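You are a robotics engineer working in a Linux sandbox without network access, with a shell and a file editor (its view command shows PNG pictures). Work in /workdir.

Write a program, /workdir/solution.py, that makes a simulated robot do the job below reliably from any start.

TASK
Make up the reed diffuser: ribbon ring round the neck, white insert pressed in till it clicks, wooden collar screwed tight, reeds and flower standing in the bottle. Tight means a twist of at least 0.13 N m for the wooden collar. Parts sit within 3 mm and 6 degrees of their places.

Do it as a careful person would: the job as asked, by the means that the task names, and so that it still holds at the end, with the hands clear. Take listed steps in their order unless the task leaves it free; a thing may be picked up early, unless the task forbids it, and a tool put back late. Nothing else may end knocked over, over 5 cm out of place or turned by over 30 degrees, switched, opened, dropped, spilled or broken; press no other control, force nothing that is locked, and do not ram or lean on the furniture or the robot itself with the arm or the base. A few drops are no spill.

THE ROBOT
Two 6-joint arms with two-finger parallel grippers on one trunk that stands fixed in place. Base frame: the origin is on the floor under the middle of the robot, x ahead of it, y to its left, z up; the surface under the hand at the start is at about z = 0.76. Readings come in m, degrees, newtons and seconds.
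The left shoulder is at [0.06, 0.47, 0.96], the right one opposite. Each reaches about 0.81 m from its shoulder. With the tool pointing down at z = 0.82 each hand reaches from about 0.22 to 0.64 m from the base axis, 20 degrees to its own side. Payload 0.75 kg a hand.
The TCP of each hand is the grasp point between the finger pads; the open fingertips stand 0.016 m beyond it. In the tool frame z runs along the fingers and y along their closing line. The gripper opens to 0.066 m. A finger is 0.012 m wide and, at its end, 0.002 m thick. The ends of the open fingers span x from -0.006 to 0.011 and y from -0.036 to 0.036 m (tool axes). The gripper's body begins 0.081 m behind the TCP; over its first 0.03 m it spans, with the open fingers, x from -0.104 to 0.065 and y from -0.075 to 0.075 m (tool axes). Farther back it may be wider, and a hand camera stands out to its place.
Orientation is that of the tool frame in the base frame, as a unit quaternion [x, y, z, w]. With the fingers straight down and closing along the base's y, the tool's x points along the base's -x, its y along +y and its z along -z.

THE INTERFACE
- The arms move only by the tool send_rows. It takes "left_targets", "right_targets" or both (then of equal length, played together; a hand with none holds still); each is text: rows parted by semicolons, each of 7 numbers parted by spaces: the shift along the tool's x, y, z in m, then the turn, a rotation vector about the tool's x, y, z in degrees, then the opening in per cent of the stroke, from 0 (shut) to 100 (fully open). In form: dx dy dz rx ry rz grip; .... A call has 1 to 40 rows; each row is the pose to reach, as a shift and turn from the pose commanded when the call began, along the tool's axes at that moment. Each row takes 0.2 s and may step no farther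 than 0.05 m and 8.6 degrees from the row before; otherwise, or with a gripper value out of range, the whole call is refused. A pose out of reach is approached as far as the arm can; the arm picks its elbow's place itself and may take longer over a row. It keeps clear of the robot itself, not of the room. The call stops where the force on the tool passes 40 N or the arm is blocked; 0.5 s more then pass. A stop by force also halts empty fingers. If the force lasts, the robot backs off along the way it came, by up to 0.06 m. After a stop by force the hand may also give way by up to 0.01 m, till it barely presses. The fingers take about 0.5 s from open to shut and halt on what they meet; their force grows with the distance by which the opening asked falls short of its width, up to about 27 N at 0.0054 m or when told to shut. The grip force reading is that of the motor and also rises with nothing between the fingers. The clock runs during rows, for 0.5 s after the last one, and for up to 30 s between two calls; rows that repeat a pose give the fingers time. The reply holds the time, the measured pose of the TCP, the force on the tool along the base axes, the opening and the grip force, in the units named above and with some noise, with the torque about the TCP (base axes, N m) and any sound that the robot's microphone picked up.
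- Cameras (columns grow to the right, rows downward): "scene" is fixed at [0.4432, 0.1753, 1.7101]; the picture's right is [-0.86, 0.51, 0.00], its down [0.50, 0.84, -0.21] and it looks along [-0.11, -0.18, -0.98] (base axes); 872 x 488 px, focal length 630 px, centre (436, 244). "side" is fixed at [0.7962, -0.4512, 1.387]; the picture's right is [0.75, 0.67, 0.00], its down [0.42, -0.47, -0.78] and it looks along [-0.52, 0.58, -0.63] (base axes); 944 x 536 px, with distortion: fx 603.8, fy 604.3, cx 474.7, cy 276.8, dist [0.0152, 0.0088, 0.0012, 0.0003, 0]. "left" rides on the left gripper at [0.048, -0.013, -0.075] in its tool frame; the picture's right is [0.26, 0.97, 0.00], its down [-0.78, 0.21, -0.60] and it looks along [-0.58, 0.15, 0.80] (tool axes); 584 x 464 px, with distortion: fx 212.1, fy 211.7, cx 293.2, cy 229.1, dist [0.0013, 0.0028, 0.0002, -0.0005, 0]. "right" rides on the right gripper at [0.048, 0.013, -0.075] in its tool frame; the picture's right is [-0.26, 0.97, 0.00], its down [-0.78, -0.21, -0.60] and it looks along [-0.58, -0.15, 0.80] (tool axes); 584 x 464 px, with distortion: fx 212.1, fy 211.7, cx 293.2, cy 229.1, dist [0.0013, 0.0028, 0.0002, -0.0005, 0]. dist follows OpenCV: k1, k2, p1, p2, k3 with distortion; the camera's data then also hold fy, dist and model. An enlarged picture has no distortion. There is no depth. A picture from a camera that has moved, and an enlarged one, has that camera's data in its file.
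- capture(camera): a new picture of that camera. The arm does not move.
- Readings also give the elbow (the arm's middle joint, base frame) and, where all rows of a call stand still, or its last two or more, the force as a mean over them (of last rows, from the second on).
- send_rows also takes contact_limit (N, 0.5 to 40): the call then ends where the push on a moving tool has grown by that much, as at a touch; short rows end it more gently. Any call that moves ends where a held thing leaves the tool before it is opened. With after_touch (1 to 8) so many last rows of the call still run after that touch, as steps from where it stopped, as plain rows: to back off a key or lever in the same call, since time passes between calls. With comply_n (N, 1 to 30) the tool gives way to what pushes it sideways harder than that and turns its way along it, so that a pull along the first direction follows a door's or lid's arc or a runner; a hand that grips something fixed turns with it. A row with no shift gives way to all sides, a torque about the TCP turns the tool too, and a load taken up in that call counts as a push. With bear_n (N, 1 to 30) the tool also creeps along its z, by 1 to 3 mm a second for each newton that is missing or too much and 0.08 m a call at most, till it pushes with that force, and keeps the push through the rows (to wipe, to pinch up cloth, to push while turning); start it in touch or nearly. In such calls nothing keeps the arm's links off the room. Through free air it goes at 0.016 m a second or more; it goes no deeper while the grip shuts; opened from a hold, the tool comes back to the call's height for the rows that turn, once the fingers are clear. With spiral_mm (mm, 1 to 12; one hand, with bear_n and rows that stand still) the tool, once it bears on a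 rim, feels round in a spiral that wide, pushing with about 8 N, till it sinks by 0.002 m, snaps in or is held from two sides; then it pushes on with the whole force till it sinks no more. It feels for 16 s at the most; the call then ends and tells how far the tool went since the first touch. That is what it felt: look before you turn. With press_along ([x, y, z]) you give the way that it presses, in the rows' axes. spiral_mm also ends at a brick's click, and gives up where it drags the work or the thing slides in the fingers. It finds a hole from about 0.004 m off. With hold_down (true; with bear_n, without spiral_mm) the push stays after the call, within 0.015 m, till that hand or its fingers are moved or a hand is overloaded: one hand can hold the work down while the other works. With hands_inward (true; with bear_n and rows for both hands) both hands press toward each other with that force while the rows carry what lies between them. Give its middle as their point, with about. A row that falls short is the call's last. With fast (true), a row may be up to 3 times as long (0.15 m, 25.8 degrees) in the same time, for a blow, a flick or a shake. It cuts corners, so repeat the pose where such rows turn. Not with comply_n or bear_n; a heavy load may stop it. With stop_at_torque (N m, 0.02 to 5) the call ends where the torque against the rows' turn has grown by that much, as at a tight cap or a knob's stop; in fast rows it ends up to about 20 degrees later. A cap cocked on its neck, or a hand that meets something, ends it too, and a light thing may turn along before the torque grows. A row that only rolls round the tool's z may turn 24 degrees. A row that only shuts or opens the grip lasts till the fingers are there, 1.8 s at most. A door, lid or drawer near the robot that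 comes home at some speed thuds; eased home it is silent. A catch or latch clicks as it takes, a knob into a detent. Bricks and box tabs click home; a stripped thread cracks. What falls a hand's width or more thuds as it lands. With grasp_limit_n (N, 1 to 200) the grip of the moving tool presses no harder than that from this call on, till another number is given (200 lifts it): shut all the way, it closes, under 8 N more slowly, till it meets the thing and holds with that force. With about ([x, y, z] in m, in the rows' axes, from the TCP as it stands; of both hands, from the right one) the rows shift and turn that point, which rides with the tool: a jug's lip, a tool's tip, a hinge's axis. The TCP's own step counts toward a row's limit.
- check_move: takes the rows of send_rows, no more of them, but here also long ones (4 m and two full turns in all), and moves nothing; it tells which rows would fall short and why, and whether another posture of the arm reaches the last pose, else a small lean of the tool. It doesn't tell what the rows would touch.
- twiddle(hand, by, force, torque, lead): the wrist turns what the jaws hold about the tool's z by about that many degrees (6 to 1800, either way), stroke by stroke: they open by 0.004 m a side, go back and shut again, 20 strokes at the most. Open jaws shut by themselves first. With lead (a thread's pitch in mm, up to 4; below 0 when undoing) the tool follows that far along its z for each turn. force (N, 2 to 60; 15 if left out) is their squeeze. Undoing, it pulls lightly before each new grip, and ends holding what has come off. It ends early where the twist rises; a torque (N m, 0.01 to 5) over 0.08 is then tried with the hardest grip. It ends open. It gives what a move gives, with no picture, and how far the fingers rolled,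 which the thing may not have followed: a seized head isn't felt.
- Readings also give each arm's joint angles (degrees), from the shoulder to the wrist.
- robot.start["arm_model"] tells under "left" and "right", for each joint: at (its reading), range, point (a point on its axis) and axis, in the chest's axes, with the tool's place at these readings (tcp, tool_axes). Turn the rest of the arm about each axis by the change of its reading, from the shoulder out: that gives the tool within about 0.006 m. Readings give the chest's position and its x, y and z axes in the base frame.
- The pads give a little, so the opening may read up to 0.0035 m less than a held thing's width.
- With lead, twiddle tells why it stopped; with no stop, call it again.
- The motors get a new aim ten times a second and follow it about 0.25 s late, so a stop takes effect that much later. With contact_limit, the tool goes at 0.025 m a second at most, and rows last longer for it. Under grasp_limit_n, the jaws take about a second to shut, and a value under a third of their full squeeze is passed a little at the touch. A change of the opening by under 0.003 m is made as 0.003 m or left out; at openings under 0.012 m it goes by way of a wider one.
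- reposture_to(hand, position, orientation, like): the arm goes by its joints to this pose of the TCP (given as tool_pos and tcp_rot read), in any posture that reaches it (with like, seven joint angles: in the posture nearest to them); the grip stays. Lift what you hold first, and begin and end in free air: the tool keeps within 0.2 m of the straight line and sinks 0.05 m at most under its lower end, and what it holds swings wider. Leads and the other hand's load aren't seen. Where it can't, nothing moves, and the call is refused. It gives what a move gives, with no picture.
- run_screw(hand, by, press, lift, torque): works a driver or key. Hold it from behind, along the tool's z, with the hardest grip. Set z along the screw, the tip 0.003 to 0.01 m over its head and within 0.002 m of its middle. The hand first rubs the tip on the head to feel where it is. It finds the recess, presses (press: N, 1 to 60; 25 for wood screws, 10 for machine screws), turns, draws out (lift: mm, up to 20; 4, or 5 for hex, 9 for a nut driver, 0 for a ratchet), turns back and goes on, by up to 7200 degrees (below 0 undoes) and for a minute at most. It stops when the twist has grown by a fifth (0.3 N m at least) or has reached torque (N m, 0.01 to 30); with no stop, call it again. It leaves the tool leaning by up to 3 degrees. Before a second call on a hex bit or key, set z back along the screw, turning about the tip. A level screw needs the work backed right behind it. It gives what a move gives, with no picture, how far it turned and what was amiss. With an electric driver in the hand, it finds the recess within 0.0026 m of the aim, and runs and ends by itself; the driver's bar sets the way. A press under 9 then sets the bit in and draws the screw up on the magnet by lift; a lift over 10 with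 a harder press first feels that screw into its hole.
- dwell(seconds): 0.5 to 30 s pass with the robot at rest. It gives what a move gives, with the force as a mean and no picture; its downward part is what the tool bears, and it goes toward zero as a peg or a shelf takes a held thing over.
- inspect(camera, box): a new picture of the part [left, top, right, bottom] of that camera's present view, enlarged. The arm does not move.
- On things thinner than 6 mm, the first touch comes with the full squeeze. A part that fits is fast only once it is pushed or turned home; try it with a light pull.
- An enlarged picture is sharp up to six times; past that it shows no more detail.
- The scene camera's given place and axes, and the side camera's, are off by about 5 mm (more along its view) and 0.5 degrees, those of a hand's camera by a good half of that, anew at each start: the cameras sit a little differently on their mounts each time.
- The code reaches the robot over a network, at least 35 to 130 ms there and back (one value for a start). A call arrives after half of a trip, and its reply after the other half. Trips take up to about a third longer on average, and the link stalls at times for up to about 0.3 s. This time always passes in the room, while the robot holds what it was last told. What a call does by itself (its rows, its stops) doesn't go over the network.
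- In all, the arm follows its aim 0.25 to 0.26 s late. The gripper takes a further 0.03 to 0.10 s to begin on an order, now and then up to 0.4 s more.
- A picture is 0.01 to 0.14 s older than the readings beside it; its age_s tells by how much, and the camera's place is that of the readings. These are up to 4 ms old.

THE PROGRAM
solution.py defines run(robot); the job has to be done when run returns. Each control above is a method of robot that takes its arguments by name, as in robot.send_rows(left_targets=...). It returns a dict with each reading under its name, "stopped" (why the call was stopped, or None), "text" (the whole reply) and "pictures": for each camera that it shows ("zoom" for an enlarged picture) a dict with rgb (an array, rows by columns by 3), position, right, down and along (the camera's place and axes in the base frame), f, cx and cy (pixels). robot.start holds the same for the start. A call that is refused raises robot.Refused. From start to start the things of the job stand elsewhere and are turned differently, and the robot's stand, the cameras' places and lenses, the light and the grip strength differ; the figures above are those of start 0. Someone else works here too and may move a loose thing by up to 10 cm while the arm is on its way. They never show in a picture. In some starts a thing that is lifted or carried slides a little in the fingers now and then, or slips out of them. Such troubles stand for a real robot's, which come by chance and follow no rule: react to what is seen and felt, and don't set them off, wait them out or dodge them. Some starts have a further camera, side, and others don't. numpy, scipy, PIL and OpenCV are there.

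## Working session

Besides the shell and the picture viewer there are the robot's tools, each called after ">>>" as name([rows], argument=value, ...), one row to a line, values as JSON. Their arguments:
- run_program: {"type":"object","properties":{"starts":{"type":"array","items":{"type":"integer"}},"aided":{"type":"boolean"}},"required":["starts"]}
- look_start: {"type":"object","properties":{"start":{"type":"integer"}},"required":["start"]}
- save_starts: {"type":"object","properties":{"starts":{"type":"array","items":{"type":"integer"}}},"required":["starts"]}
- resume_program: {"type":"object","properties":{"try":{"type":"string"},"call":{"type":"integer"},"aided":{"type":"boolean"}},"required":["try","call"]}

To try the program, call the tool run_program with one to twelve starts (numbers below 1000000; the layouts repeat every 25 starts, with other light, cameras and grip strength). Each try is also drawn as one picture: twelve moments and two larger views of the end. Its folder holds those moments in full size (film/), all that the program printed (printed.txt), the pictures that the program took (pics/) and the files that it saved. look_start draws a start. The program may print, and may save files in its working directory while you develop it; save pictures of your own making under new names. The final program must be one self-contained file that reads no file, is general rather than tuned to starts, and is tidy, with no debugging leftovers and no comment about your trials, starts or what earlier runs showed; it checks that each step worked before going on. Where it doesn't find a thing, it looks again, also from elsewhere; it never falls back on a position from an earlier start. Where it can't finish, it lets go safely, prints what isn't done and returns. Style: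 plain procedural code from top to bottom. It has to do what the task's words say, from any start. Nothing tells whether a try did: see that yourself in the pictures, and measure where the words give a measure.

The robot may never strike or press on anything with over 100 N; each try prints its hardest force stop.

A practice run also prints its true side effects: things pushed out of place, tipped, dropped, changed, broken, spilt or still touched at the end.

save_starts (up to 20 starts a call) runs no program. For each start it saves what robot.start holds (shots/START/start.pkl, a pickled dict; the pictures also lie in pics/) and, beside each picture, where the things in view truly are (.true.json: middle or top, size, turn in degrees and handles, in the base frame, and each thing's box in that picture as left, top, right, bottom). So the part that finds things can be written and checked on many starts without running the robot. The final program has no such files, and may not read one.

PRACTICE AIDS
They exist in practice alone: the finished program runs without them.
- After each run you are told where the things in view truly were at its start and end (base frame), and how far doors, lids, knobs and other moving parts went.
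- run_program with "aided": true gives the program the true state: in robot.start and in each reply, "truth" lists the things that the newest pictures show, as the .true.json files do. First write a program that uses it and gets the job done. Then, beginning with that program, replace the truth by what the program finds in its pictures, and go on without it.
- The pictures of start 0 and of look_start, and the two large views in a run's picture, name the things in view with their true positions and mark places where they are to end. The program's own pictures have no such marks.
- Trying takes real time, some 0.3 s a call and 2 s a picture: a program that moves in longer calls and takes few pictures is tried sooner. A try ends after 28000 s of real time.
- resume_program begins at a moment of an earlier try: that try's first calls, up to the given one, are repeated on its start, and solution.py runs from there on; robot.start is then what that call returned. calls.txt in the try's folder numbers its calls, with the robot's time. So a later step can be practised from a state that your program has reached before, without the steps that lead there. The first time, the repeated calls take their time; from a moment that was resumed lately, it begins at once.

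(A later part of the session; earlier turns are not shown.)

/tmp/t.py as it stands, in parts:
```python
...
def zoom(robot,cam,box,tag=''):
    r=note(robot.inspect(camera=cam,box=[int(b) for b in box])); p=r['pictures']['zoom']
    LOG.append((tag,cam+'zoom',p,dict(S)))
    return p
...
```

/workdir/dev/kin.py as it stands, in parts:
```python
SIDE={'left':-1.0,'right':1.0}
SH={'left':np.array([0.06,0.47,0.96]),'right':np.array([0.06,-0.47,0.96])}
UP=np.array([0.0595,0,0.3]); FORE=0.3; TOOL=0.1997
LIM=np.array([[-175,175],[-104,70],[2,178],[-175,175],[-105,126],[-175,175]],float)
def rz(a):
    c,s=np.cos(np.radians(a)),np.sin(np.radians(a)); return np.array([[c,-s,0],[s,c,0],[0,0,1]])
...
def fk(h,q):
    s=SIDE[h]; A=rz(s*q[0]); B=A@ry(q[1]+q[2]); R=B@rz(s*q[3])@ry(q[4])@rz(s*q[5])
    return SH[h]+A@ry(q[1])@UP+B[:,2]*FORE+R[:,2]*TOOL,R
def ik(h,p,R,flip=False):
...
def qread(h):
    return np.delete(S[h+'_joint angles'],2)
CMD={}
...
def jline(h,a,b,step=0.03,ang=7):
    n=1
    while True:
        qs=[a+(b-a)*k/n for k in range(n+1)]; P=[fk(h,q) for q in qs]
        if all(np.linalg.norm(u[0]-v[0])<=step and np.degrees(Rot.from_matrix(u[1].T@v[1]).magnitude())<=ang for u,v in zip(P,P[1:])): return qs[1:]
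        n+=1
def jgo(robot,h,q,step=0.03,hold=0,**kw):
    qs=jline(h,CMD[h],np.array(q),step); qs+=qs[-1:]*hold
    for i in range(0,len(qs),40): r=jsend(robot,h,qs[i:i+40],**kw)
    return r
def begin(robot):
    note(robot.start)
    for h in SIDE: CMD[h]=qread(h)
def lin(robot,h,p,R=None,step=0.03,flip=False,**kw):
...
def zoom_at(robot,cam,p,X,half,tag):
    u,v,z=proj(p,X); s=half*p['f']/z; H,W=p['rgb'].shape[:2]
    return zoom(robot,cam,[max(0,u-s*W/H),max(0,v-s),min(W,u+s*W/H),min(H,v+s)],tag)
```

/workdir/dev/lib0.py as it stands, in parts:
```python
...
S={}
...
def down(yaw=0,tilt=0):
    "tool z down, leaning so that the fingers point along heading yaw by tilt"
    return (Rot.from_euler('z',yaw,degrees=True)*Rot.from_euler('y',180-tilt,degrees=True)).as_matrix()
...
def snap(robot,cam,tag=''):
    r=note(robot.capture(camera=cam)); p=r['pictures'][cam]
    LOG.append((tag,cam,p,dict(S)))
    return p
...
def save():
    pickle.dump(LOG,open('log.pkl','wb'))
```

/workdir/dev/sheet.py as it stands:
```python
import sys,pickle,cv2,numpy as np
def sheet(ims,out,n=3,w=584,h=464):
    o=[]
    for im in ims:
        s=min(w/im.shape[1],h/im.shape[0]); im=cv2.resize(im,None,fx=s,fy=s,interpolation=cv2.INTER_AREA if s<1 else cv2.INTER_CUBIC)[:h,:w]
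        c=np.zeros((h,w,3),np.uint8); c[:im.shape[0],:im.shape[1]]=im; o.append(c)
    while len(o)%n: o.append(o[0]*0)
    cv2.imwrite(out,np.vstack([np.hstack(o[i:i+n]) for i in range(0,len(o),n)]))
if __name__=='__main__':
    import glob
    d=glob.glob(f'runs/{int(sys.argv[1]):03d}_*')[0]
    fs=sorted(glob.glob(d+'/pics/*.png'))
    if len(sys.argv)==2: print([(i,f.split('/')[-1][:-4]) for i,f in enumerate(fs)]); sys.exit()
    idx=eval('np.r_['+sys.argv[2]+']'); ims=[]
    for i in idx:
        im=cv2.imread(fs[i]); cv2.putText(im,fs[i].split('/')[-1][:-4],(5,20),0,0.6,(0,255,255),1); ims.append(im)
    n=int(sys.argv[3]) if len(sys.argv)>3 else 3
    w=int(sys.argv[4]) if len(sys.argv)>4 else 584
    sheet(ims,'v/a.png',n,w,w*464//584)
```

View /workdir/v/a.png

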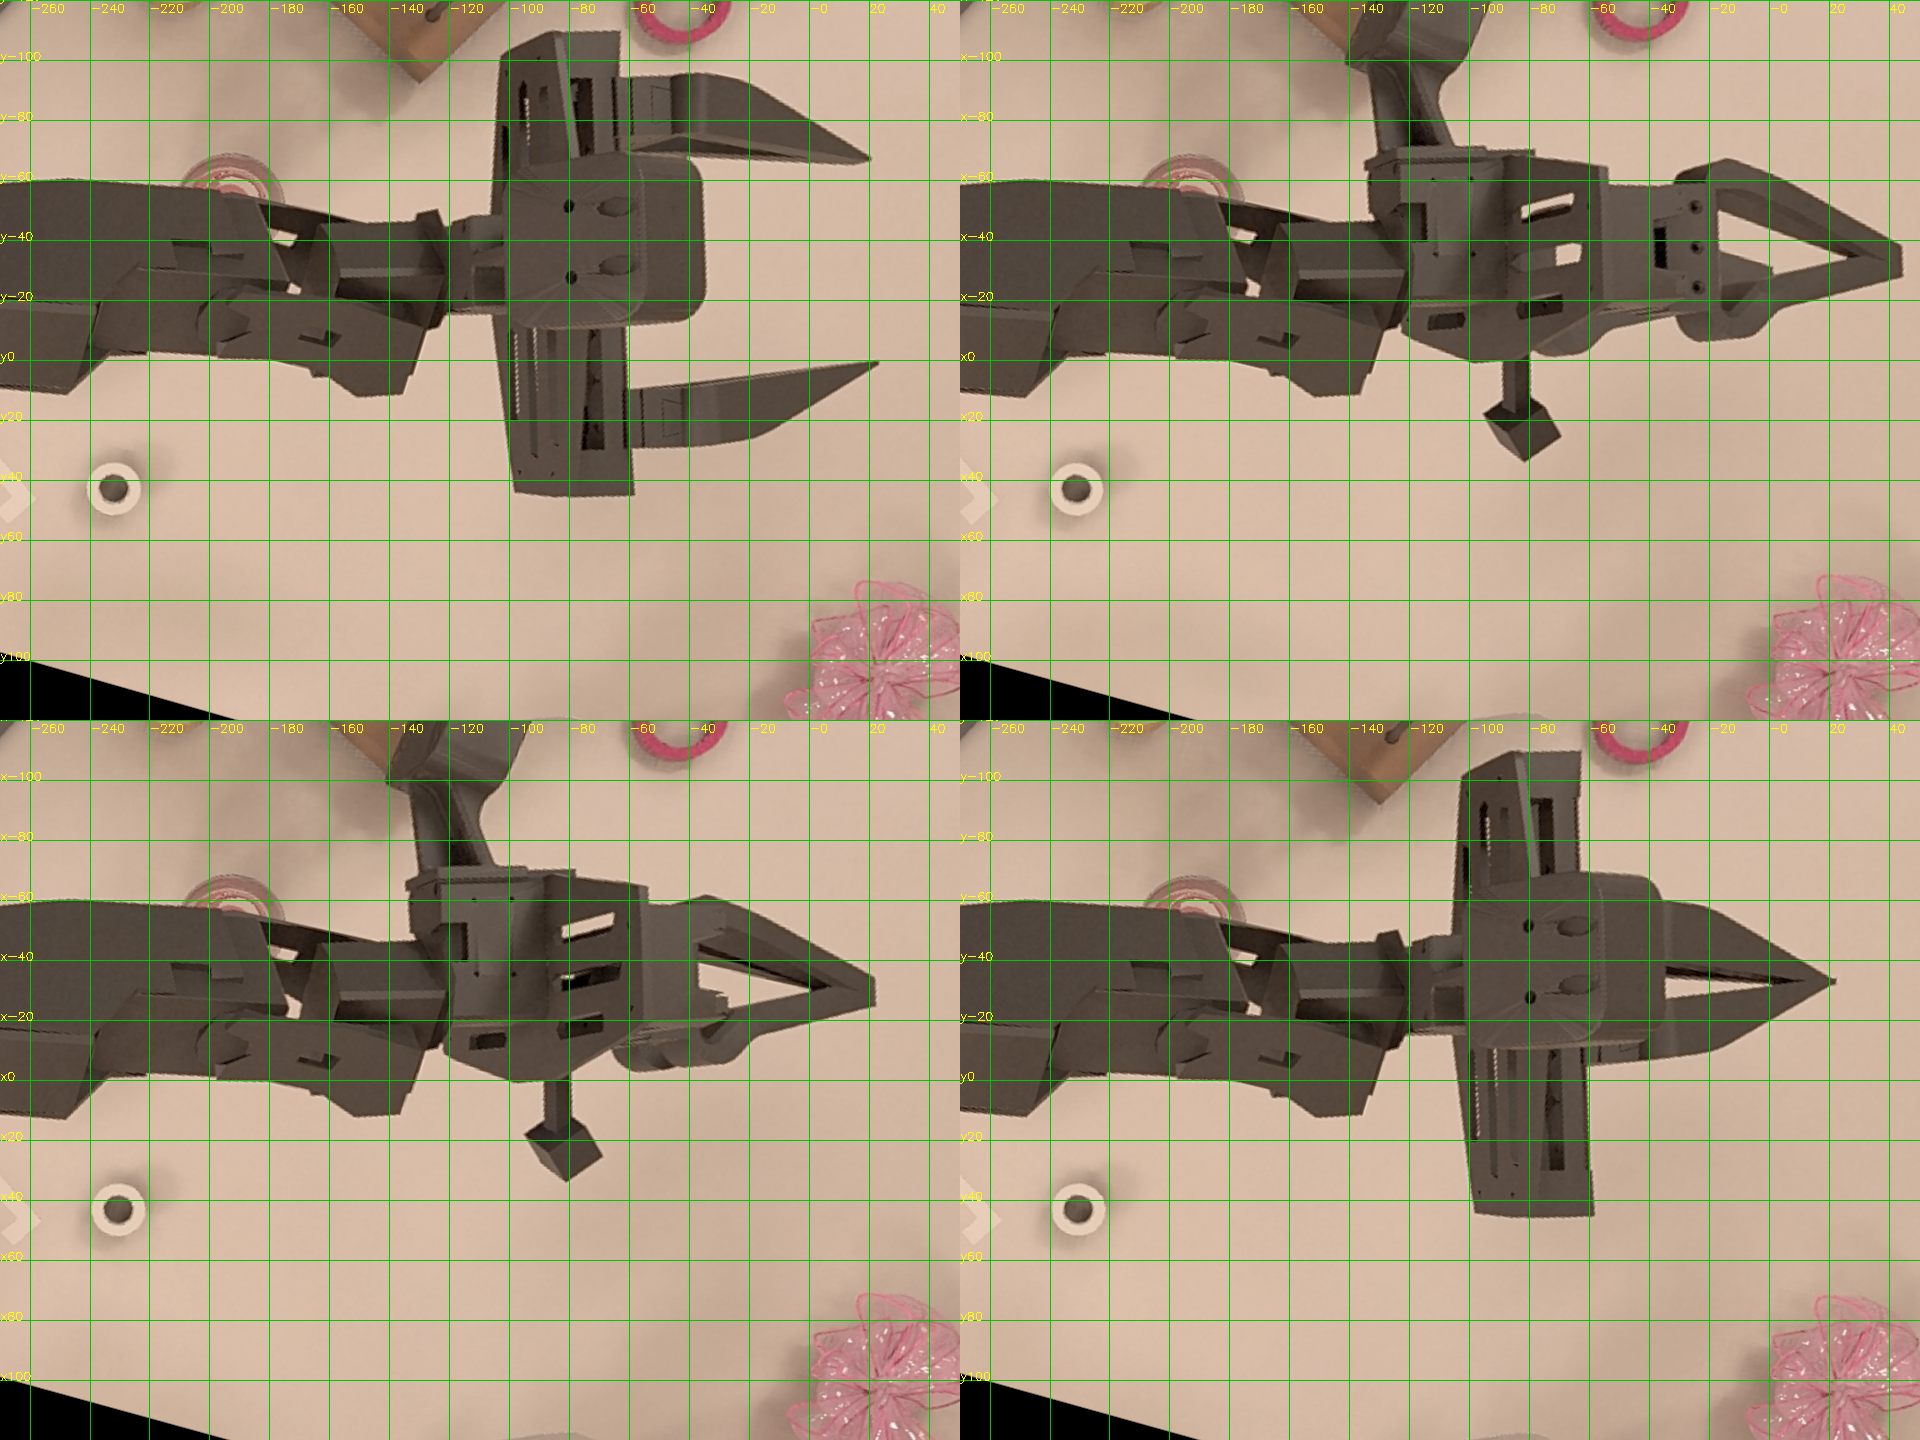

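```bash
cd /workdir; python3 -c "
import pickle
L=pickle.load(open('runs/006_start0/log.pkl','rb'))
print(L[0][3]['truth'][:2])"
cat > dev/e5.py <<'E'
def run(robot):
    begin(robot)
    T={t['name']:np.array(t['centre']) for t in S['truth']}
    rng=np.random.default_rng(1)
    park={h:ik(h,np.array([0.33,-SIDE[h]*0.5,1.12]),down(0,20)) for h in SIDE}
    for h in SIDE:
        lin(robot,h,fk(h,CMD[h])[0]*[1,1,0]+[0,0,1.08]); jgo(robot,h,park[h],step=0.045)
    p=snap(robot,'scene','scene'); zoom_at(robot,'scene',p,np.array([0.42,0.02,0.76]),0.24,'scenezoom'); snap(robot,'side','side')
    for h in SIDE:
        n=0
        while n<22:
            P=np.array([rng.uniform(0.22,0.48),-SIDE[h]*rng.uniform(-0.1,0.3),rng.uniform(1.0,1.12)])
            flip=n>=14
            tilt=rng.uniform(0,40) if not flip else rng.uniform(30,90)
            hd=np.degrees(np.arctan2(*(P-SH[h])[1::-1]))
            if flip: P[2]=max(P[2],1.06)
            R=down(hd+rng.uniform(-35,35),tilt)@rz(rng.uniform(-70,70) if not flip else -SIDE[h]*rng.uniform(110,170))
            q=ik(h,P,R)
            if q is None or (q<LIM[:,0]+3).any() or (q>LIM[:,1]-3).any() or q[2]<25 or abs(q[3])>80: continue
            if min(fk(h,x)[0][2] for x in jline(h,CMD[h],q))<0.985: continue
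            r=jgo(robot,h,q,step=0.045); print(h,q.round(1),(qread(h)-q).round(1),r['stopped']); snap(robot,h,'cal'); n+=1
        jgo(robot,h,park[h],step=0.045)
    save()
E
cat dev/lib0.py dev/kin.py dev/e5.py > solution.py
```

```text
[{'name': 'diffuser bottle', 'centre': [0.439, 0.083, 0.819], 'size': [0.048, 0.048, 0.118], 'yaw': -46.0, 'tilt': 0, 'foot_top_z': [0.76, 0.878]}, {'name': 'ribbon ring', 'centre': [0.516, -0.139, 0.764], 'size': [0.04, 0.046, 0.009], 'yaw': -17.0, 'tilt': 0, 'foot_top_z': [0.76, 0.769]}]
```

>>> run_program(starts=[0,4,6,9], aided=true)

```text
start 0: the program ran to its end; ended at 154 s after 99 calls; force stops 0; side effects: none; picture: runs/007_start0/film.png
truly, at the start (base frame, m): diffuser bottle middle [0.439, 0.083, 0.819], turned -46.0 degrees; ribbon ring middle [0.516, -0.139, 0.764], turned -17.0 degrees; reed middle [0.389, -0.047, 0.859], turned -90.0 degrees; reed middle [0.389, -0.123, 0.859], turned -90.0 degrees; reed middle [0.441, -0.047, 0.859], turned -90.0 degrees; wood flower middle [0.302, -0.114, 0.765], turned 39.0 degrees; neck insert middle [0.497, 0.21, 0.766], turned -7.0 degrees; wooden collar middle [0.338, 0.009, 0.772], turned 29.0 degrees; reed block middle [0.415, -0.085, 0.777], turned -90.0 degrees; 25 dollar hang tag middle [0.338, 0.287, 0.76], turned 177.0 degrees; 35 dollar hang tag middle [0.395, 0.287, 0.76], turned 180.0 degrees; 50 dollar hang tag middle [0.452, 0.287, 0.76], turned -177.0 degrees; fern gift bow middle [0.703, 0.191, 0.986], turned -88.0 degrees; fern gift bag front handle middle [0.721, 0.195, 1.003], turned -88.0 degrees; fern gift bag back handle middle [0.767, 0.2, 1.009], turned -90.0 degrees; bottle cap middle [0.744, 0.234, 0.914], turned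 -83.0 degrees
truly, at the end (base frame, m): diffuser bottle middle [0.439, 0.083, 0.819], turned -46.0 degrees; ribbon ring middle [0.516, -0.139, 0.764], turned -17.0 degrees; reed middle [0.389, -0.047, 0.859], turned -90.0 degrees; reed middle [0.389, -0.123, 0.859], turned -90.0 degrees; reed middle [0.441, -0.047, 0.859], turned -90.0 degrees; wood flower middle [0.302, -0.114, 0.765], turned 39.0 degrees; neck insert middle [0.497, 0.21, 0.766], turned -7.0 degrees; wooden collar middle [0.338, 0.009, 0.772], turned 29.0 degrees; 25 dollar hang tag middle [0.338, 0.287, 0.76], turned 177.0 degrees; 35 dollar hang tag middle [0.395, 0.287, 0.76], turned 180.0 degrees; 50 dollar hang tag middle [0.452, 0.287, 0.76], turned -177.0 degrees
  1.1 78.7 14.3] [ 0.2  0.9 -0.5 -0.1  0.3  0.3] None
left [ 37.6   0.5 108.5  60.7  29.5 168.4] [-0.1 -0.5 -0.3 -0.7  0.  -0.2] None
left [ 38.4 -11.9 115.6  17.1  29.4 171.1] [-0.2  0.6 -0.2  0.3 -0.3 -0.2] None
left [ 52.  -46.4 135.4 -25.3  44.5 -99.8] [ 0.4  0.3 -0.2 -0.9 -0.1  1.4] None
left [ 71.9  -4.1 114.  -66.6  46.1 -38. ] [ 0.1 -0.2  0.4 -0.2  0.4 -0.4] None
left [ 56.3  21.1  75.9 -56.4  33.1 -83.3] [-0.1 -0.4  0.6 -0.5  0.5 -0. ] None
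left [ 76.7   4.   99.1 -42.6  35.1 -91. ] [ 0.2  1.3 -0.4 -1.3  0.2  0.9] None
left [ 44.2  -2.9 103.5 -32.3  40.5 -79.4] [ 0.1  0.8 -0.4 -0.1 -0.  -0.2] None
left [ 52.  -60.6 159.7 -60.4   9.2 -84.7] [  1.4   0.6   0.1 -11.7   1.   12.3] None
right [ 75.1  19.6  62.3 -10.7  77.9  91.5] [ 0.2 -0.4  0.6 -0.   0.1 -0.4] None
right [ 65.9  -4.8 108.5 -12.6  49.7 -25.1] [ 0.3  0.5  0.2 -0.7 -0.   0.7] None
right [71.6 19.5 73.2 -1.6 65.9 68.4] [ 0.  -0.4  0.6 -0.8  0.   0. ] None
right [  23.2    5.5   85.7   23.1   63.3 -111.7] [-0.2  1.  -0.1  0.2 -0.1 -0.1] None
right [69.3  6.9 94.1 -9.7 56.8 -9.1] [ 0.2 -0.3 -0.2 -0.3  0.1 -0. ] None
right [ 64.8  30.9  43.3   3.9  80.  -73.8] [ 0.3 -0.2  0.3 -0.8  0.2  0.3] None
right [ 52.1   0.6  98.6 -10.2  68.9 -17.5] [ 0.1  0.8 -0.2  0.3  0.1 -0.3] None
right [ 66.1  -1.9 100.2 -13.2  48.3 -44.1] [ 0.2  0.7 -0.1 -0.4  0.1  0.6] None
right [ 51.5  42.2  43.   15.6  59.3 -48.1] [-0.  -0.5  0.7 -0.8  0.   0.4] None
right [ 66.8  -1.7 102.8  -6.2  44.4 -47.9] [-0.   0.6  0.2 -0.5 -0.4  0.3] None
right [ 38.8  29.3  56.8  -0.2  89.4 -54.7] [-0.3 -0.8  1.2 -0.1 -0.4 -0.1] None
right [ 39.1   2.4 104.   19.1  45.6  22.2] [-0.2  0.8 -0.4  0.1  0.4 -0.6] None
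right [41.4 16.4 75.8 -0.5 86.9 95.7] [-0.2 -0.6  0.8  0.3 -0.6 -0.2] None
right [ 40.1 -10.9 110.7 -22.5  58.3   1.8] [ 0.1  0.5 -0.1  0.5  0.1  0.1] None
right [  60.1  -17.9  126.8  -34.2   13.9 -106.6] [ 0.2  0.3 -0.1 -2.4  0.3  2.5] None
right [  45.2   20.3   60.8   -6.    66.1 -132.9] [-0.2 -0.7  1.1 -0.2 -0.7  0.1] None
right [  63.9   24.7   63.6   27.5   64.2 -158.3] [ 0.1 -0.3 -0.2 -1.   0.1  0.1] None
right [ 71.1  35.3  40.3 -19.2  77.6 -78.8] [ 0.  -0.1  0.1 -0.2  0.1 -0.4] None
right [  63.7  -15.8  111.4  -24.3   43.3 -124.8] [ 0.5  0.5 -0.2 -1.   0.1  1.2] None
right [  66.7    0.3  110.   -13.1    8.6 -128.5] [ 0.1 -0.6  0.7 -3.2  0.6  3.1] None
right [ 76.1  -1.6 107.8 -55.1  39.3 -95.5] [ 0.   0.9  0.6 -0.2 -0.2  0.4] None
right [ 35.3  11.7  87.1  39.8  49.9 132.8] [-0.1 -0.6  0.8  0.2 -0.2 -0.9] None

start 4: the program ran to its end; ended at 155 s after 99 calls; force stops 0; side effects: none; picture: runs/007_start4/film.png
truly, at the start (base frame, m): diffuser bottle middle [0.489, 0.086, 0.819], turned -109.0 degrees; ribbon ring middle [0.327, 0.234, 0.764], turned 123.0 degrees; reed middle [0.443, -0.045, 0.859], turned -70.0 degrees; reed middle [0.468, -0.116, 0.859], turned -70.0 degrees; reed middle [0.492, -0.028, 0.859], turned -70.0 degrees; wood flower middle [0.346, 0.141, 0.771], turned -101.0 degrees; neck insert middle [0.348, -0.01, 0.766], turned -133.0 degrees; wooden collar middle [0.359, -0.124, 0.772], turned 9.0 degrees; reed block middle [0.48, -0.072, 0.777], turned -70.0 degrees; fern gift bow middle [0.653, 0.241, 0.986], turned -88.0 degrees; 25 dollar hang tag middle [0.288, 0.337, 0.76], turned 177.0 degrees; 35 dollar hang tag middle [0.345, 0.337, 0.76], turned 180.0 degrees; fern gift bag front handle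 middle [0.671, 0.245, 1.003], turned -88.0 degrees; 50 dollar hang tag middle [0.402, 0.337, 0.76], turned -177.0 degrees; fern gift bag back handle middle [0.717, 0.25, 1.009], turned -90.0 degrees; tape roll middle [0.661, -0.28, 0.769], turned -90.0 degrees
truly, at the end (base frame, m): diffuser bottle middle [0.489, 0.086, 0.819], turned -109.0 degrees; ribbon ring middle [0.327, 0.234, 0.764], turned 123.0 degrees; reed middle [0.443, -0.045, 0.859], turned -70.0 degrees; reed middle [0.468, -0.116, 0.859], turned -70.0 degrees; reed middle [0.492, -0.028, 0.859], turned -70.0 degrees; wood flower middle [0.346, 0.141, 0.771], turned -101.0 degrees; neck insert middle [0.348, -0.01, 0.766], turned -133.0 degrees; wooden collar middle [0.359, -0.124, 0.772], turned 9.0 degrees; 35 dollar hang tag middle [0.345, 0.337, 0.76], turned 180.0 degrees; 25 dollar hang tag middle [0.288, 0.337, 0.76], turned 177.0 degrees; 50 dollar hang tag middle [0.402, 0.337, 0.76], turned -177.0 degrees; fern gift bow middle [0.653, 0.241, 0.986], turned -88.0 degrees; tape backing middle [0.574, -0.386, 0.76], its own corners [[0.61, -0.366, 0.76], [0.536, -0.37, 0.76], [0.538, -0.406, 0.76], [0.613, -0.402, 0.76]], 100% lying open; fern gift bag front handle middle [0.671, 0.245, 1.003], turned -88.0 degrees
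6 90.3  1.1 78.7 14.3] [-0.   0.7 -0.5  0.1  0.4  0.1] None
left [ 37.6   0.5 108.5  60.7  29.5 168.4] [-0.  -0.5 -0.1  0.2 -0.2 -0.9] None
left [ 38.4 -11.9 115.6  17.1  29.4 171.1] [-0.2  0.6 -0.2  0.8 -0.  -0.2] None
left [ 52.  -46.4 135.4 -25.3  44.5 -99.8] [-0.  -0.1 -0.1 -0.2 -0.3  0.7] None
left [ 71.9  -4.1 114.  -66.6  46.1 -38. ] [-0.1 -0.5  0.7  0.1 -0.   0.1] None
left [ 56.3  21.1  75.9 -56.4  33.1 -83.3] [-0.4 -1.2  2.3 -1.  -0.4  1.1] None
left [ 76.7   4.   99.1 -42.6  35.1 -91. ] [ 0.2  1.3 -0.9 -0.7  0.3  0.2] None
left [ 44.2  -2.9 103.5 -32.3  40.5 -79.4] [-0.2  1.2 -0.3 -0.2 -0.5 -0.1] None
left [ 52.  -60.6 159.7 -60.4   9.2 -84.7] [-1.5  0.7  0.1 -5.7 -1.8  5.6] None
right [ 75.1  19.6  62.3 -10.7  77.9  91.5] [ 0.7 -0.1 -0.1 -0.4  0.7  0.2] None
right [ 65.9  -4.8 108.5 -12.6  49.7 -25.1] [ 0.1  0.7 -0.3 -0.2  0.3  0.1] None
right [71.6 19.5 73.2 -1.6 65.9 68.4] [-0.1 -0.4  0.3 -0.6  0.1 -0.4] None
right [  23.2    5.5   85.7   23.1   63.3 -111.7] [-0.2  0.9 -0.2  0.4  0.3 -0.1] None
right [69.3  6.9 94.1 -9.7 56.8 -9.1] [-0.   0.1  0.1  0.1  0.  -0.3] None
right [ 64.8  30.9  43.3   3.9  80.  -73.8] [ 0.2 -0.5  0.9 -0.6 -0.4  0.3] None
right [ 52.1   0.6  98.6 -10.2  68.9 -17.5] [ 0.2  0.7 -0.4 -0.   0.1 -0.1] None
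right [ 66.1  -1.9 100.2 -13.2  48.3 -44.1] [ 0.1  0.8 -0.1 -0.6  0.2  0.6] None
right [ 51.5  42.2  43.   15.6  59.3 -48.1] [-0.1  0.5 -0.8 -0.6  0.4  0.2] None
right [ 66.8  -1.7 102.8  -6.2  44.4 -47.9] [-0.3  1.2 -0.8 -0.1  0.3 -0.2] None
right [ 38.8  29.3  56.8  -0.2  89.4 -54.7] [-0.1 -0.8  0.6 -0.1 -0.1  0.3] None
right [ 39.1   2.4 104.   19.1  45.6  22.2] [-0.2  1.  -0.5  0.1  0.4 -0.4] None
right [41.4 16.4 75.8 -0.5 86.9 95.7] [-0.2 -0.4  0.4  0.3 -0.4 -0.2] None
right [ 40.1 -10.9 110.7 -22.5  58.3   1.8] [ 0.1  0.3 -0.   0.4  0.3  0.3] None
right [  60.1  -17.9  126.8  -34.2   13.9 -106.6] [-0.   0.5 -0.1 -2.6  0.3  2.3] None
right [  45.2   20.3   60.8   -6.    66.1 -132.9] [ 0.1 -0.9  1.2 -0.3 -0.8  0.2] None
right [  63.9   24.7   63.6   27.5   64.2 -158.3] [-0.1  0.  -0.8 -0.6  0.2 -0.2] None
right [ 71.1  35.3  40.3 -19.2  77.6 -78.8] [ 0.2 -0.6  0.8 -0.2 -0.3 -0.1] None
right [  63.7  -15.8  111.4  -24.3   43.3 -124.8] [ 0.7  0.4 -0.  -0.7  0.4  1.1] None
right [  66.7    0.3  110.   -13.1    8.6 -128.5] [-0.1 -0.2 -0.2 -2.4  1.1  1.7] None
right [ 76.1  -1.6 107.8 -55.1  39.3 -95.5] [-0.2  0.6  0.6 -0.4 -0.4  0.4] None
right [ 35.3  11.7  87.1  39.8  49.9 132.8] [ 0.1 -0.5  0.5 -0.2 -0.2 -0.3] None

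start 6: the program ran to its end; ended at 154 s after 99 calls; force stops 0; side effects: none; picture: runs/007_start6/film.png
truly, at the start (base frame, m): diffuser bottle middle [0.383, 0.117, 0.819], turned -62.0 degrees; ribbon ring middle [0.44, 0.237, 0.764], turned -108.0 degrees; reed middle [0.432, -0.006, 0.859], turned -118.0 degrees; reed middle [0.397, -0.072, 0.859], turned -118.0 degrees; reed middle [0.478, -0.03, 0.859], turned -118.0 degrees; wood flower middle [0.448, 0.022, 0.772], turned 77.0 degrees; neck insert middle [0.291, -0.083, 0.766], turned -175.0 degrees; wooden collar middle [0.348, 0.192, 0.772], turned 165.0 degrees; reed block middle [0.437, -0.051, 0.777], turned -118.0 degrees; 25 dollar hang tag middle [0.288, 0.337, 0.76], turned 177.0 degrees; 35 dollar hang tag middle [0.345, 0.337, 0.76], turned 180.0 degrees; fern gift bow middle [0.653, 0.241, 0.986], turned -88.0 degrees; 50 dollar hang tag middle [0.403, 0.337, 0.76], turned -177.0 degrees; tape backing middle [0.574, -0.386, 0.76], its own corners [[0.61, -0.366, 0.76], [0.536, -0.37, 0.76], [0.538, -0.406, 0.76], [0.613, -0.402, 0.76]], 100% lying open; tape roll middle [0.661, -0.28, 0.769], turned -90.0 degrees; fern gift bag front handle middle [0.671, 0.245, 1.003], turned -88.0 degrees
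truly, at the end (base frame, m): diffuser bottle middle [0.383, 0.117, 0.819], turned -62.0 degrees; ribbon ring middle [0.44, 0.237, 0.764], turned -108.0 degrees; reed middle [0.432, -0.006, 0.859], turned -118.0 degrees; reed middle [0.397, -0.072, 0.859], turned -118.0 degrees; reed middle [0.478, -0.03, 0.859], turned -118.0 degrees; wood flower middle [0.448, 0.022, 0.772], turned 77.0 degrees; neck insert middle [0.291, -0.083, 0.766], turned -175.0 degrees; wooden collar middle [0.348, 0.192, 0.772], turned 165.0 degrees; 35 dollar hang tag middle [0.345, 0.337, 0.76], turned 180.0 degrees; 25 dollar hang tag middle [0.288, 0.337, 0.76], turned 177.0 degrees; 50 dollar hang tag middle [0.403, 0.337, 0.76], turned -177.0 degrees; fern gift bow middle [0.653, 0.241, 0.986], turned -88.0 degrees; tape backing middle [0.574, -0.386, 0.76], its own corners [[0.61, -0.366, 0.76], [0.536, -0.37, 0.76], [0.538, -0.406, 0.76], [0.613, -0.402, 0.76]], 100% lying open; fern gift bag front handle middle [0.671, 0.245, 1.003], turned -88.0 degrees
6 90.3  1.1 78.7 14.3] [-0.3  1.   0.   0.5 -0.4 -0.3] None
left [ 37.6   0.5 108.5  60.7  29.5 168.4] [-0.2 -0.6 -0.3 -0.1  0.4 -0.4] None
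left [ 38.4 -11.9 115.6  17.1  29.4 171.1] [-0.2  0.8 -0.3  1.4 -0.2 -0.5] None
left [ 52.  -46.4 135.4 -25.3  44.5 -99.8] [-0.2 -0.2 -0.   0.2 -0.4  0.3] None
left [ 71.9  -4.1 114.  -66.6  46.1 -38. ] [ 0.1 -0.2  0.5  0.1  0.1 -0. ] None
left [ 56.3  21.1  75.9 -56.4  33.1 -83.3] [ 0.  -0.7  1.2 -0.4  0.2  0.5] None
left [ 76.7   4.   99.1 -42.6  35.1 -91. ] [ 0.1  0.9 -0.4 -0.9 -0.3  0.5] None
left [ 44.2  -2.9 103.5 -32.3  40.5 -79.4] [-0.2  0.6  0.1  0.2 -0.5 -0.2] None
left [ 52.  -60.6 159.7 -60.4   9.2 -84.7] [ 0.4  0.4  0.3 -8.3 -0.3  8.7] None
right [ 75.1  19.6  62.3 -10.7  77.9  91.5] [ 0.3 -0.7  1.1 -0.3 -0.2 -0. ] None
right [ 65.9  -4.8 108.5 -12.6  49.7 -25.1] [ 0.2  0.8 -0.4 -0.2  0.3  0.2] None
right [71.6 19.5 73.2 -1.6 65.9 68.4] [ 0.  -0.5  0.6 -0.7  0.  -0.1] None
right [  23.2    5.5   85.7   23.1   63.3 -111.7] [-0.2  0.9 -0.2 -0.  -0.  -0.1] None
right [69.3  6.9 94.1 -9.7 56.8 -9.1] [ 0.1 -0.1 -0.7 -0.1  0.4 -0.2] None
right [ 64.8  30.9  43.3   3.9  80.  -73.8] [ 0.3 -0.5  0.7 -0.6 -0.2  0.2] None
right [ 52.1   0.6  98.6 -10.2  68.9 -17.5] [ 0.2  0.7 -0.5  0.1  0.4 -0.4] None
right [ 66.1  -1.9 100.2 -13.2  48.3 -44.1] [ 0.1  0.7  0.1 -0.5  0.   0.7] None
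right [ 51.5  42.2  43.   15.6  59.3 -48.1] [-0.2 -0.8  1.5 -0.7 -0.5  0. ] None
right [ 66.8  -1.7 102.8  -6.2  44.4 -47.9] [-0.   1.  -0.5 -0.6  0.2  0.6] None
right [ 38.8  29.3  56.8  -0.2  89.4 -54.7] [-0.2 -0.6  1.1 -0.2 -0.8  0.1] None
right [ 39.1   2.4 104.   19.1  45.6  22.2] [-0.1  0.6 -0.4 -0.3  0.5 -0. ] None
right [41.4 16.4 75.8 -0.5 86.9 95.7] [-0.2 -0.5  0.8  0.6 -0.4 -0.5] None
right [ 40.1 -10.9 110.7 -22.5  58.3   1.8] [-0.   0.4 -0.4  0.9  0.3 -0.2] None
right [  60.1  -17.9  126.8  -34.2   13.9 -106.6] [-0.2  0.3 -0.2 -1.   0.1  0.8] None
right [  45.2   20.3   60.8   -6.    66.1 -132.9] [-0.1 -0.6  0.6 -0.1 -0.3  0.1] None
right [  63.9   24.7   63.6   27.5   64.2 -158.3] [ 0.2 -0.5 -0.4 -1.1  0.2  0.3] None
right [ 71.1  35.3  40.3 -19.2  77.6 -78.8] [ 0.   0.1 -0.2 -0.1  0.3 -0.5] None
right [  63.7  -15.8  111.4  -24.3   43.3 -124.8] [ 0.3  0.6 -0.2 -0.8  0.1  0.9] None
right [  66.7    0.3  110.   -13.1    8.6 -128.5] [ 0.1 -0.6  0.7 -4.1  0.6  3.6] None
right [ 76.1  -1.6 107.8 -55.1  39.3 -95.5] [-0.1  0.9  0.6  0.2 -0.3  0. ] None
right [ 35.3  11.7  87.1  39.8  49.9 132.8] [-0.  -0.5  0.8  0.1 -0.1 -0.6] None

start 9: the program ran to its end; ended at 158 s after 99 calls; force stops 0; side effects: none; picture: runs/007_start9/film.png
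truly, at the start (base frame, m): diffuser bottle middle [0.315, 0.109, 0.819], turned -98.0 degrees; ribbon ring middle [0.247, 0.03, 0.764], turned -141.0 degrees; reed middle [0.335, -0.082, 0.859], turned -71.0 degrees; reed middle [0.36, -0.153, 0.859], turned -71.0 degrees; reed middle [0.385, -0.065, 0.859], turned -71.0 degrees; wood flower middle [0.243, -0.12, 0.772], turned -168.0 degrees; neck insert middle [0.377, 0.06, 0.766], turned -33.0 degrees; wooden collar middle [0.264, 0.185, 0.772], turned -175.0 degrees; fern gift bow middle [0.603, 0.191, 0.986], turned -88.0 degrees; fern gift bag front handle middle [0.621, 0.195, 1.003], turned -88.0 degrees; fern gift bag back handle middle [0.667, 0.2, 1.009], turned -90.0 degrees; reed block middle [0.372, -0.109, 0.777], turned -71.0 degrees; 50 dollar hang tag middle [0.353, 0.287, 0.76], turned -177.0 degrees; 35 dollar hang tag middle [0.295, 0.287, 0.76], turned 180.0 degrees; bottle cap middle [0.644, 0.233, 0.914], turned -83.0 degrees; clear cap middle [0.65, 0.159, 0.934], turned -86.0 degrees
truly, at the end (base frame, m): diffuser bottle middle [0.315, 0.109, 0.819], turned -98.0 degrees; ribbon ring middle [0.247, 0.03, 0.764], turned -141.0 degrees; reed middle [0.335, -0.082, 0.859], turned -71.0 degrees; reed middle [0.36, -0.153, 0.859], turned -71.0 degrees; reed middle [0.385, -0.065, 0.859], turned -71.0 degrees; wood flower middle [0.243, -0.12, 0.772], turned -168.0 degrees; neck insert middle [0.377, 0.06, 0.766], turned -33.0 degrees; wooden collar middle [0.264, 0.185, 0.772], turned -175.0 degrees; tape backing middle [0.524, -0.436, 0.76], its own corners [[0.56, -0.416, 0.76], [0.486, -0.42, 0.76], [0.488, -0.456, 0.76], [0.563, -0.452, 0.76]], 100% lying open; 50 dollar hang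 tag middle [0.353, 0.287, 0.76], turned -177.0 degrees; 35 dollar hang tag middle [0.295, 0.287, 0.76], turned 180.0 degrees; 25 dollar hang tag middle [0.238, 0.287, 0.76], turned 177.0 degrees; fern gift bow middle [0.603, 0.191, 0.986], turned -88.0 degrees; fern gift bag front handle middle [0.621, 0.195, 1.003], turned -88.0 degrees
6 90.3  1.1 78.7 14.3] [ 0.3  0.6 -0.2 -0.3  0.2  0.6] None
left [ 37.6   0.5 108.5  60.7  29.5 168.4] [-0.2 -0.4 -0.2  0.1  0.3 -0.7] None
left [ 38.4 -11.9 115.6  17.1  29.4 171.1] [-0.2  0.7 -0.   0.2 -0.2 -0. ] None
left [ 52.  -46.4 135.4 -25.3  44.5 -99.8] [-0.  -0.  -0.1 -0.1 -0.1  0.6] None
left [ 71.9  -4.1 114.  -66.6  46.1 -38. ] [-0.   0.1  0.5 -0.2 -0.   0.2] None
left [ 56.3  21.1  75.9 -56.4  33.1 -83.3] [ 0.3 -1.1  2.4 -1.7  0.2  1.7] None
left [ 76.7   4.   99.1 -42.6  35.1 -91. ] [ 0.2  1.7 -1.  -1.   0.4  0.5] None
left [ 44.2  -2.9 103.5 -32.3  40.5 -79.4] [-0.   0.7 -0.5  0.1  0.1 -0.3] None
left [ 52.  -60.6 159.7 -60.4   9.2 -84.7] [ 1.7 -0.6  0.3 -5.2  1.9  5.3] None
right [ 75.1  19.6  62.3 -10.7  77.9  91.5] [ 0.5 -0.1  0.1 -0.1  0.2 -0. ] None
right [ 65.9  -4.8 108.5 -12.6  49.7 -25.1] [ 0.2  0.5  0.1 -0.3 -0.   0.6] None
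right [71.6 19.5 73.2 -1.6 65.9 68.4] [-0.2 -0.8  1.  -0.4 -0.3 -0.4] None
right [  23.2    5.5   85.7   23.1   63.3 -111.7] [-0.2  0.7  0.2  0.4 -0.1  0. ] None
right [69.3  6.9 94.1 -9.7 56.8 -9.1] [ 0.1 -0.2 -1.   0.1  0.4 -0.1] None
right [ 64.8  30.9  43.3   3.9  80.  -73.8] [ 0.3 -0.4  0.3 -0.7  0.1  0.5] None
right [ 52.1   0.6  98.6 -10.2  68.9 -17.5] [-0.   0.7 -0.1  0.4 -0.2 -0.5] None
right [ 66.1  -1.9 100.2 -13.2  48.3 -44.1] [-0.1  0.9 -0.6 -0.1  0.5  0.4] None
right [ 51.5  42.2  43.   15.6  59.3 -48.1] [-0.3 -0.2  0.1 -0.2  0.3  0. ] None
right [ 66.8  -1.7 102.8  -6.2  44.4 -47.9] [-0.1  1.4 -0.9  0.1  0.2  0.2] None
right [ 38.8  29.3  56.8  -0.2  89.4 -54.7] [-0.5 -0.5  1.4  0.2 -1.1 -0.1] None
right [ 39.1   2.4 104.   19.1  45.6  22.2] [-0.3  0.8 -0.4  0.6  0.6 -1. ] None
right [41.4 16.4 75.8 -0.5 86.9 95.7] [-0.3 -0.6  0.7  0.5 -0.3 -0.6] None
right [ 40.1 -10.9 110.7 -22.5  58.3   1.8] [-0.2  0.5 -0.   0.9 -0.1 -0.1] None
right [  60.1  -17.9  126.8  -34.2   13.9 -106.6] [-0.1  0.6 -0.3 -2.  -0.2  2.1] None
right [  45.2   20.3   60.8   -6.    66.1 -132.9] [ 0.  -0.7  0.9 -0.1 -0.2  0.5] None
right [  63.9   24.7   63.6   27.5   64.2 -158.3] [ 0.  -0.5 -0.3 -0.8 -0.1  0.2] None
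right [ 71.1  35.3  40.3 -19.2  77.6 -78.8] [-0.3 -0.5  0.8  0.1 -0.4 -0.5] None
right [  63.7  -15.8  111.4  -24.3   43.3 -124.8] [ 0.9  0.3 -0.  -1.   0.3  1.5] None
right [  66.7    0.3  110.   -13.1    8.6 -128.5] [ 0.1 -0.9  1.3 -3.   0.4  2.7] None
right [ 76.1  -1.6 107.8 -55.1  39.3 -95.5] [-0.1  0.4  0.9 -0.3 -0.1  0.4] None
right [ 35.3  11.7  87.1  39.8  49.9 132.8] [-0.  -0.5  0.8  0.1 -0.1 -0.7] None
```

```bash
cd /workdir
python3 -c "
import pickle,numpy as np
for s in range(20):
    st=pickle.load(open(f'shots/{s}/start.pkl','rb'))
    print(s,*[(c,p['rgb'].shape[:2],p['f'],p.get('dist',[0])[:2]) for c,p in st['pictures'].items() if c!='right'])
" | cut -c1-200 | head -8
python3 - <<'E'
import cv2,numpy as np
a=cv2.imread('runs/002_start0/pics/001_zoom.png')[70:480,340:620]
b=cv2.imread('runs/006_start0/pics/018_zoom.png')[0:360,190:470]
c=cv2.imread('runs/006_start0/pics/009_zoom.png')[20:340,160:440]
o=np.zeros((410,840,3),'u1'); o[:,:280]=a; o[:360,280:560]=b; o[:320,560:]=c
cv2.imwrite('v/a.png',cv2.resize(o,None,fx=2.3,fy=2.3,interpolation=cv2.INTER_CUBIC))
E
```

```text
0 ('scene', (488, 872), 630.5, [0]) ('left', (464, 584), 212.1, array([0.0013, 0.0028])) ('side', (536, 944), 603.8, array([0.0152, 0.0088]))
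1 ('scene', (488, 872), 670.4, [0]) ('left', (464, 584), 212.1, array([0.0013, 0.0028])) ('side', (536, 944), 689.9, array([0.0152, 0.0088]))
2 ('scene', (488, 872), 670.4, [0]) ('left', (464, 584), 212.1, array([0.0013, 0.0028])) ('side', (536, 944), 730.2, array([0.0152, 0.0088]))
3 ('scene', (488, 872), 652.8, [0]) ('left', (464, 584), 212.1, array([0.0013, 0.0028])) ('side', (536, 944), 730.2, array([0.0152, 0.0088]))
4 ('scene', (488, 872), 621.5, [0]) ('left', (464, 584), 212.1, array([0.0013, 0.0028])) ('side', (536, 944), 730.2, array([0.0152, 0.0088]))
5 ('scene', (488, 872), 670.4, [0]) ('left', (464, 584), 212.1, array([0.0013, 0.0028])) ('side', (536, 944), 730.2, array([0.0152, 0.0088]))
6 ('scene', (488, 872), 565.8, [0]) ('left', (464, 584), 212.1, array([0.0013, 0.0028])) ('side', (536, 944), 730.2, array([0.0152, 0.0088]))
7 ('scene', (488, 872), 561.3, [0]) ('left', (464, 584), 212.1, array([0.0013, 0.0028])) ('side', (536, 944), 730.2, array([0.0152, 0.0088]))
```

View /workdir/v/a.png

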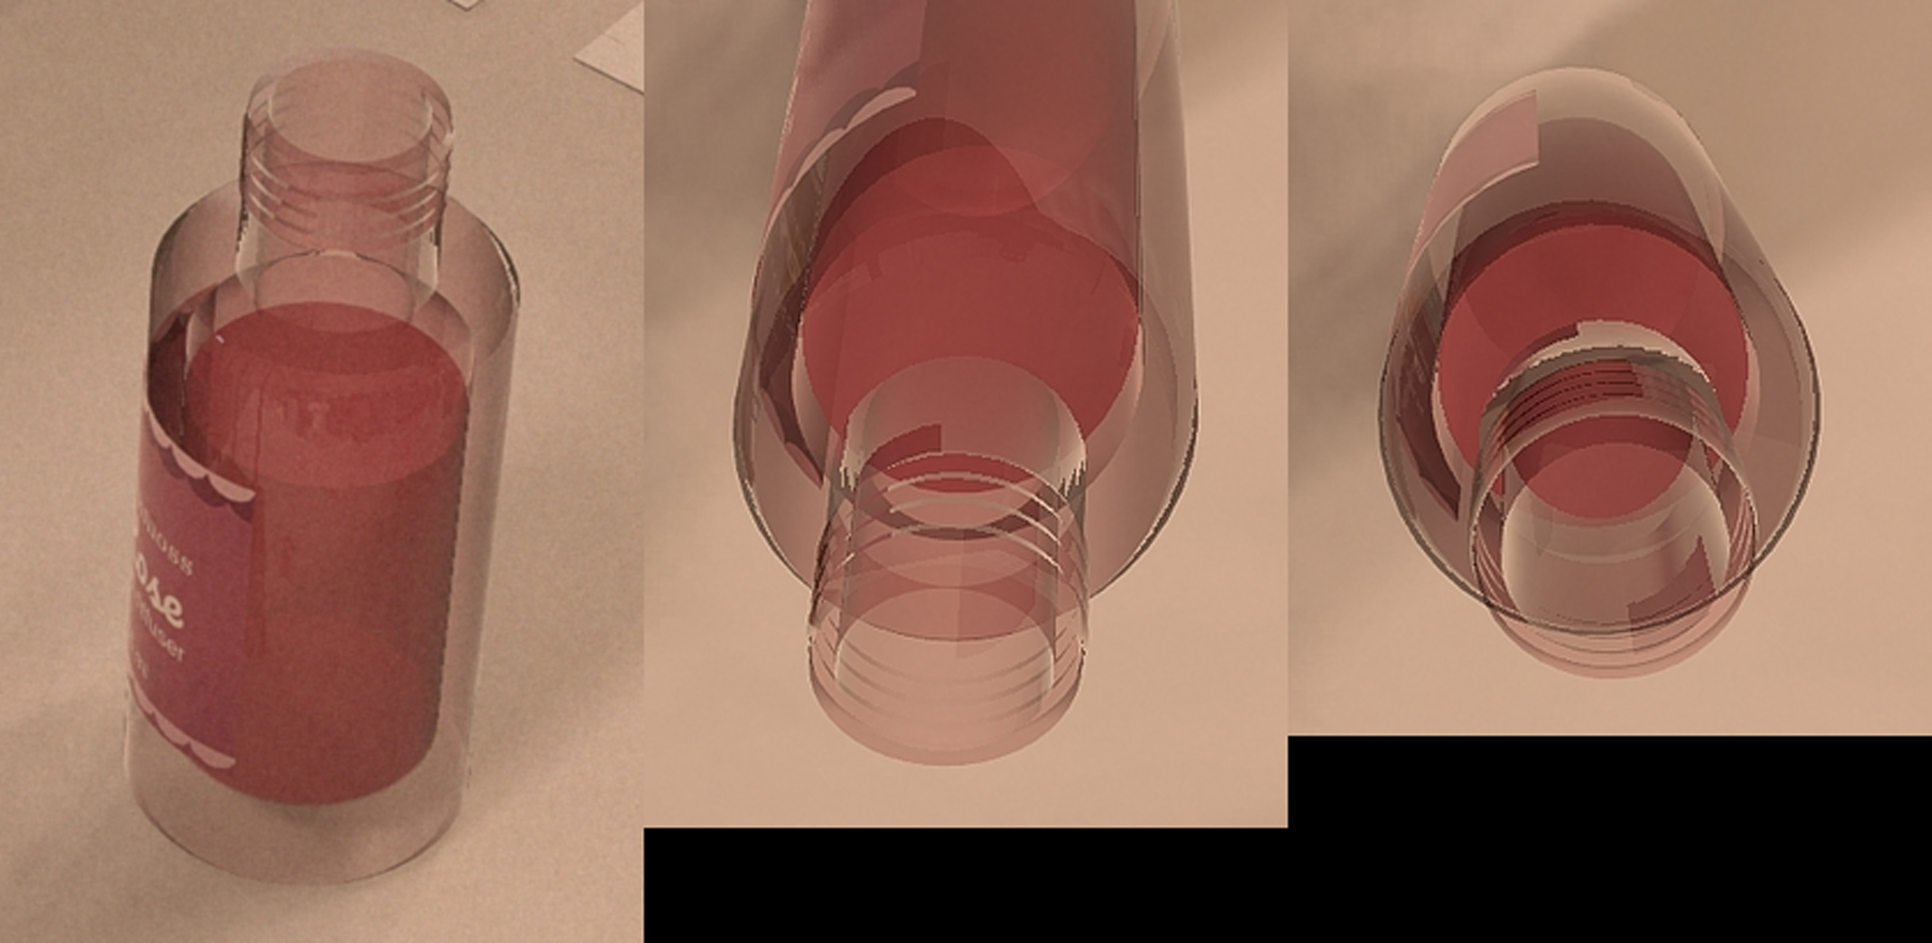

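```bash
cd /workdir; cat > /tmp/a.py <<'E'
import cv2,numpy as np,sys,pickle,glob
sys.path.insert(0,'dev'); from sheet import sheet
ims=[]
fs=['runs/006_start0/pics/018_zoom.png','runs/006_start0/pics/025_zoom.png']+[sorted(glob.glob(f'runs/007_start{s}/pics/*zoom.png'))[0] for s in(4,9)]
for f in fs:
    im=cv2.imread(f); x=np.log(cv2.GaussianBlur(im.astype('f4'),(0,0),0.8)+4)
    br=x.sum(2); m=br>np.percentile(br,50); x-=np.median(x[m],axis=0)
    a=x[...,2]-x[...,1]; b=x[...,1]-x[...,0]
    g=lambda v,s: cv2.applyColorMap(np.clip(128+v*s,0,255).astype('u1'),cv2.COLORMAP_TURBO)
    if im.shape[1]>600: im=im[:,130:744]; a=a[:,130:744]; b=b[:,130:744]
    ims+=[im,g(a,700),g(b,700)]
sheet(ims,'v/a.png',3,584,464)
E
python3 /tmp/a.py
```

```text
(no output)
```

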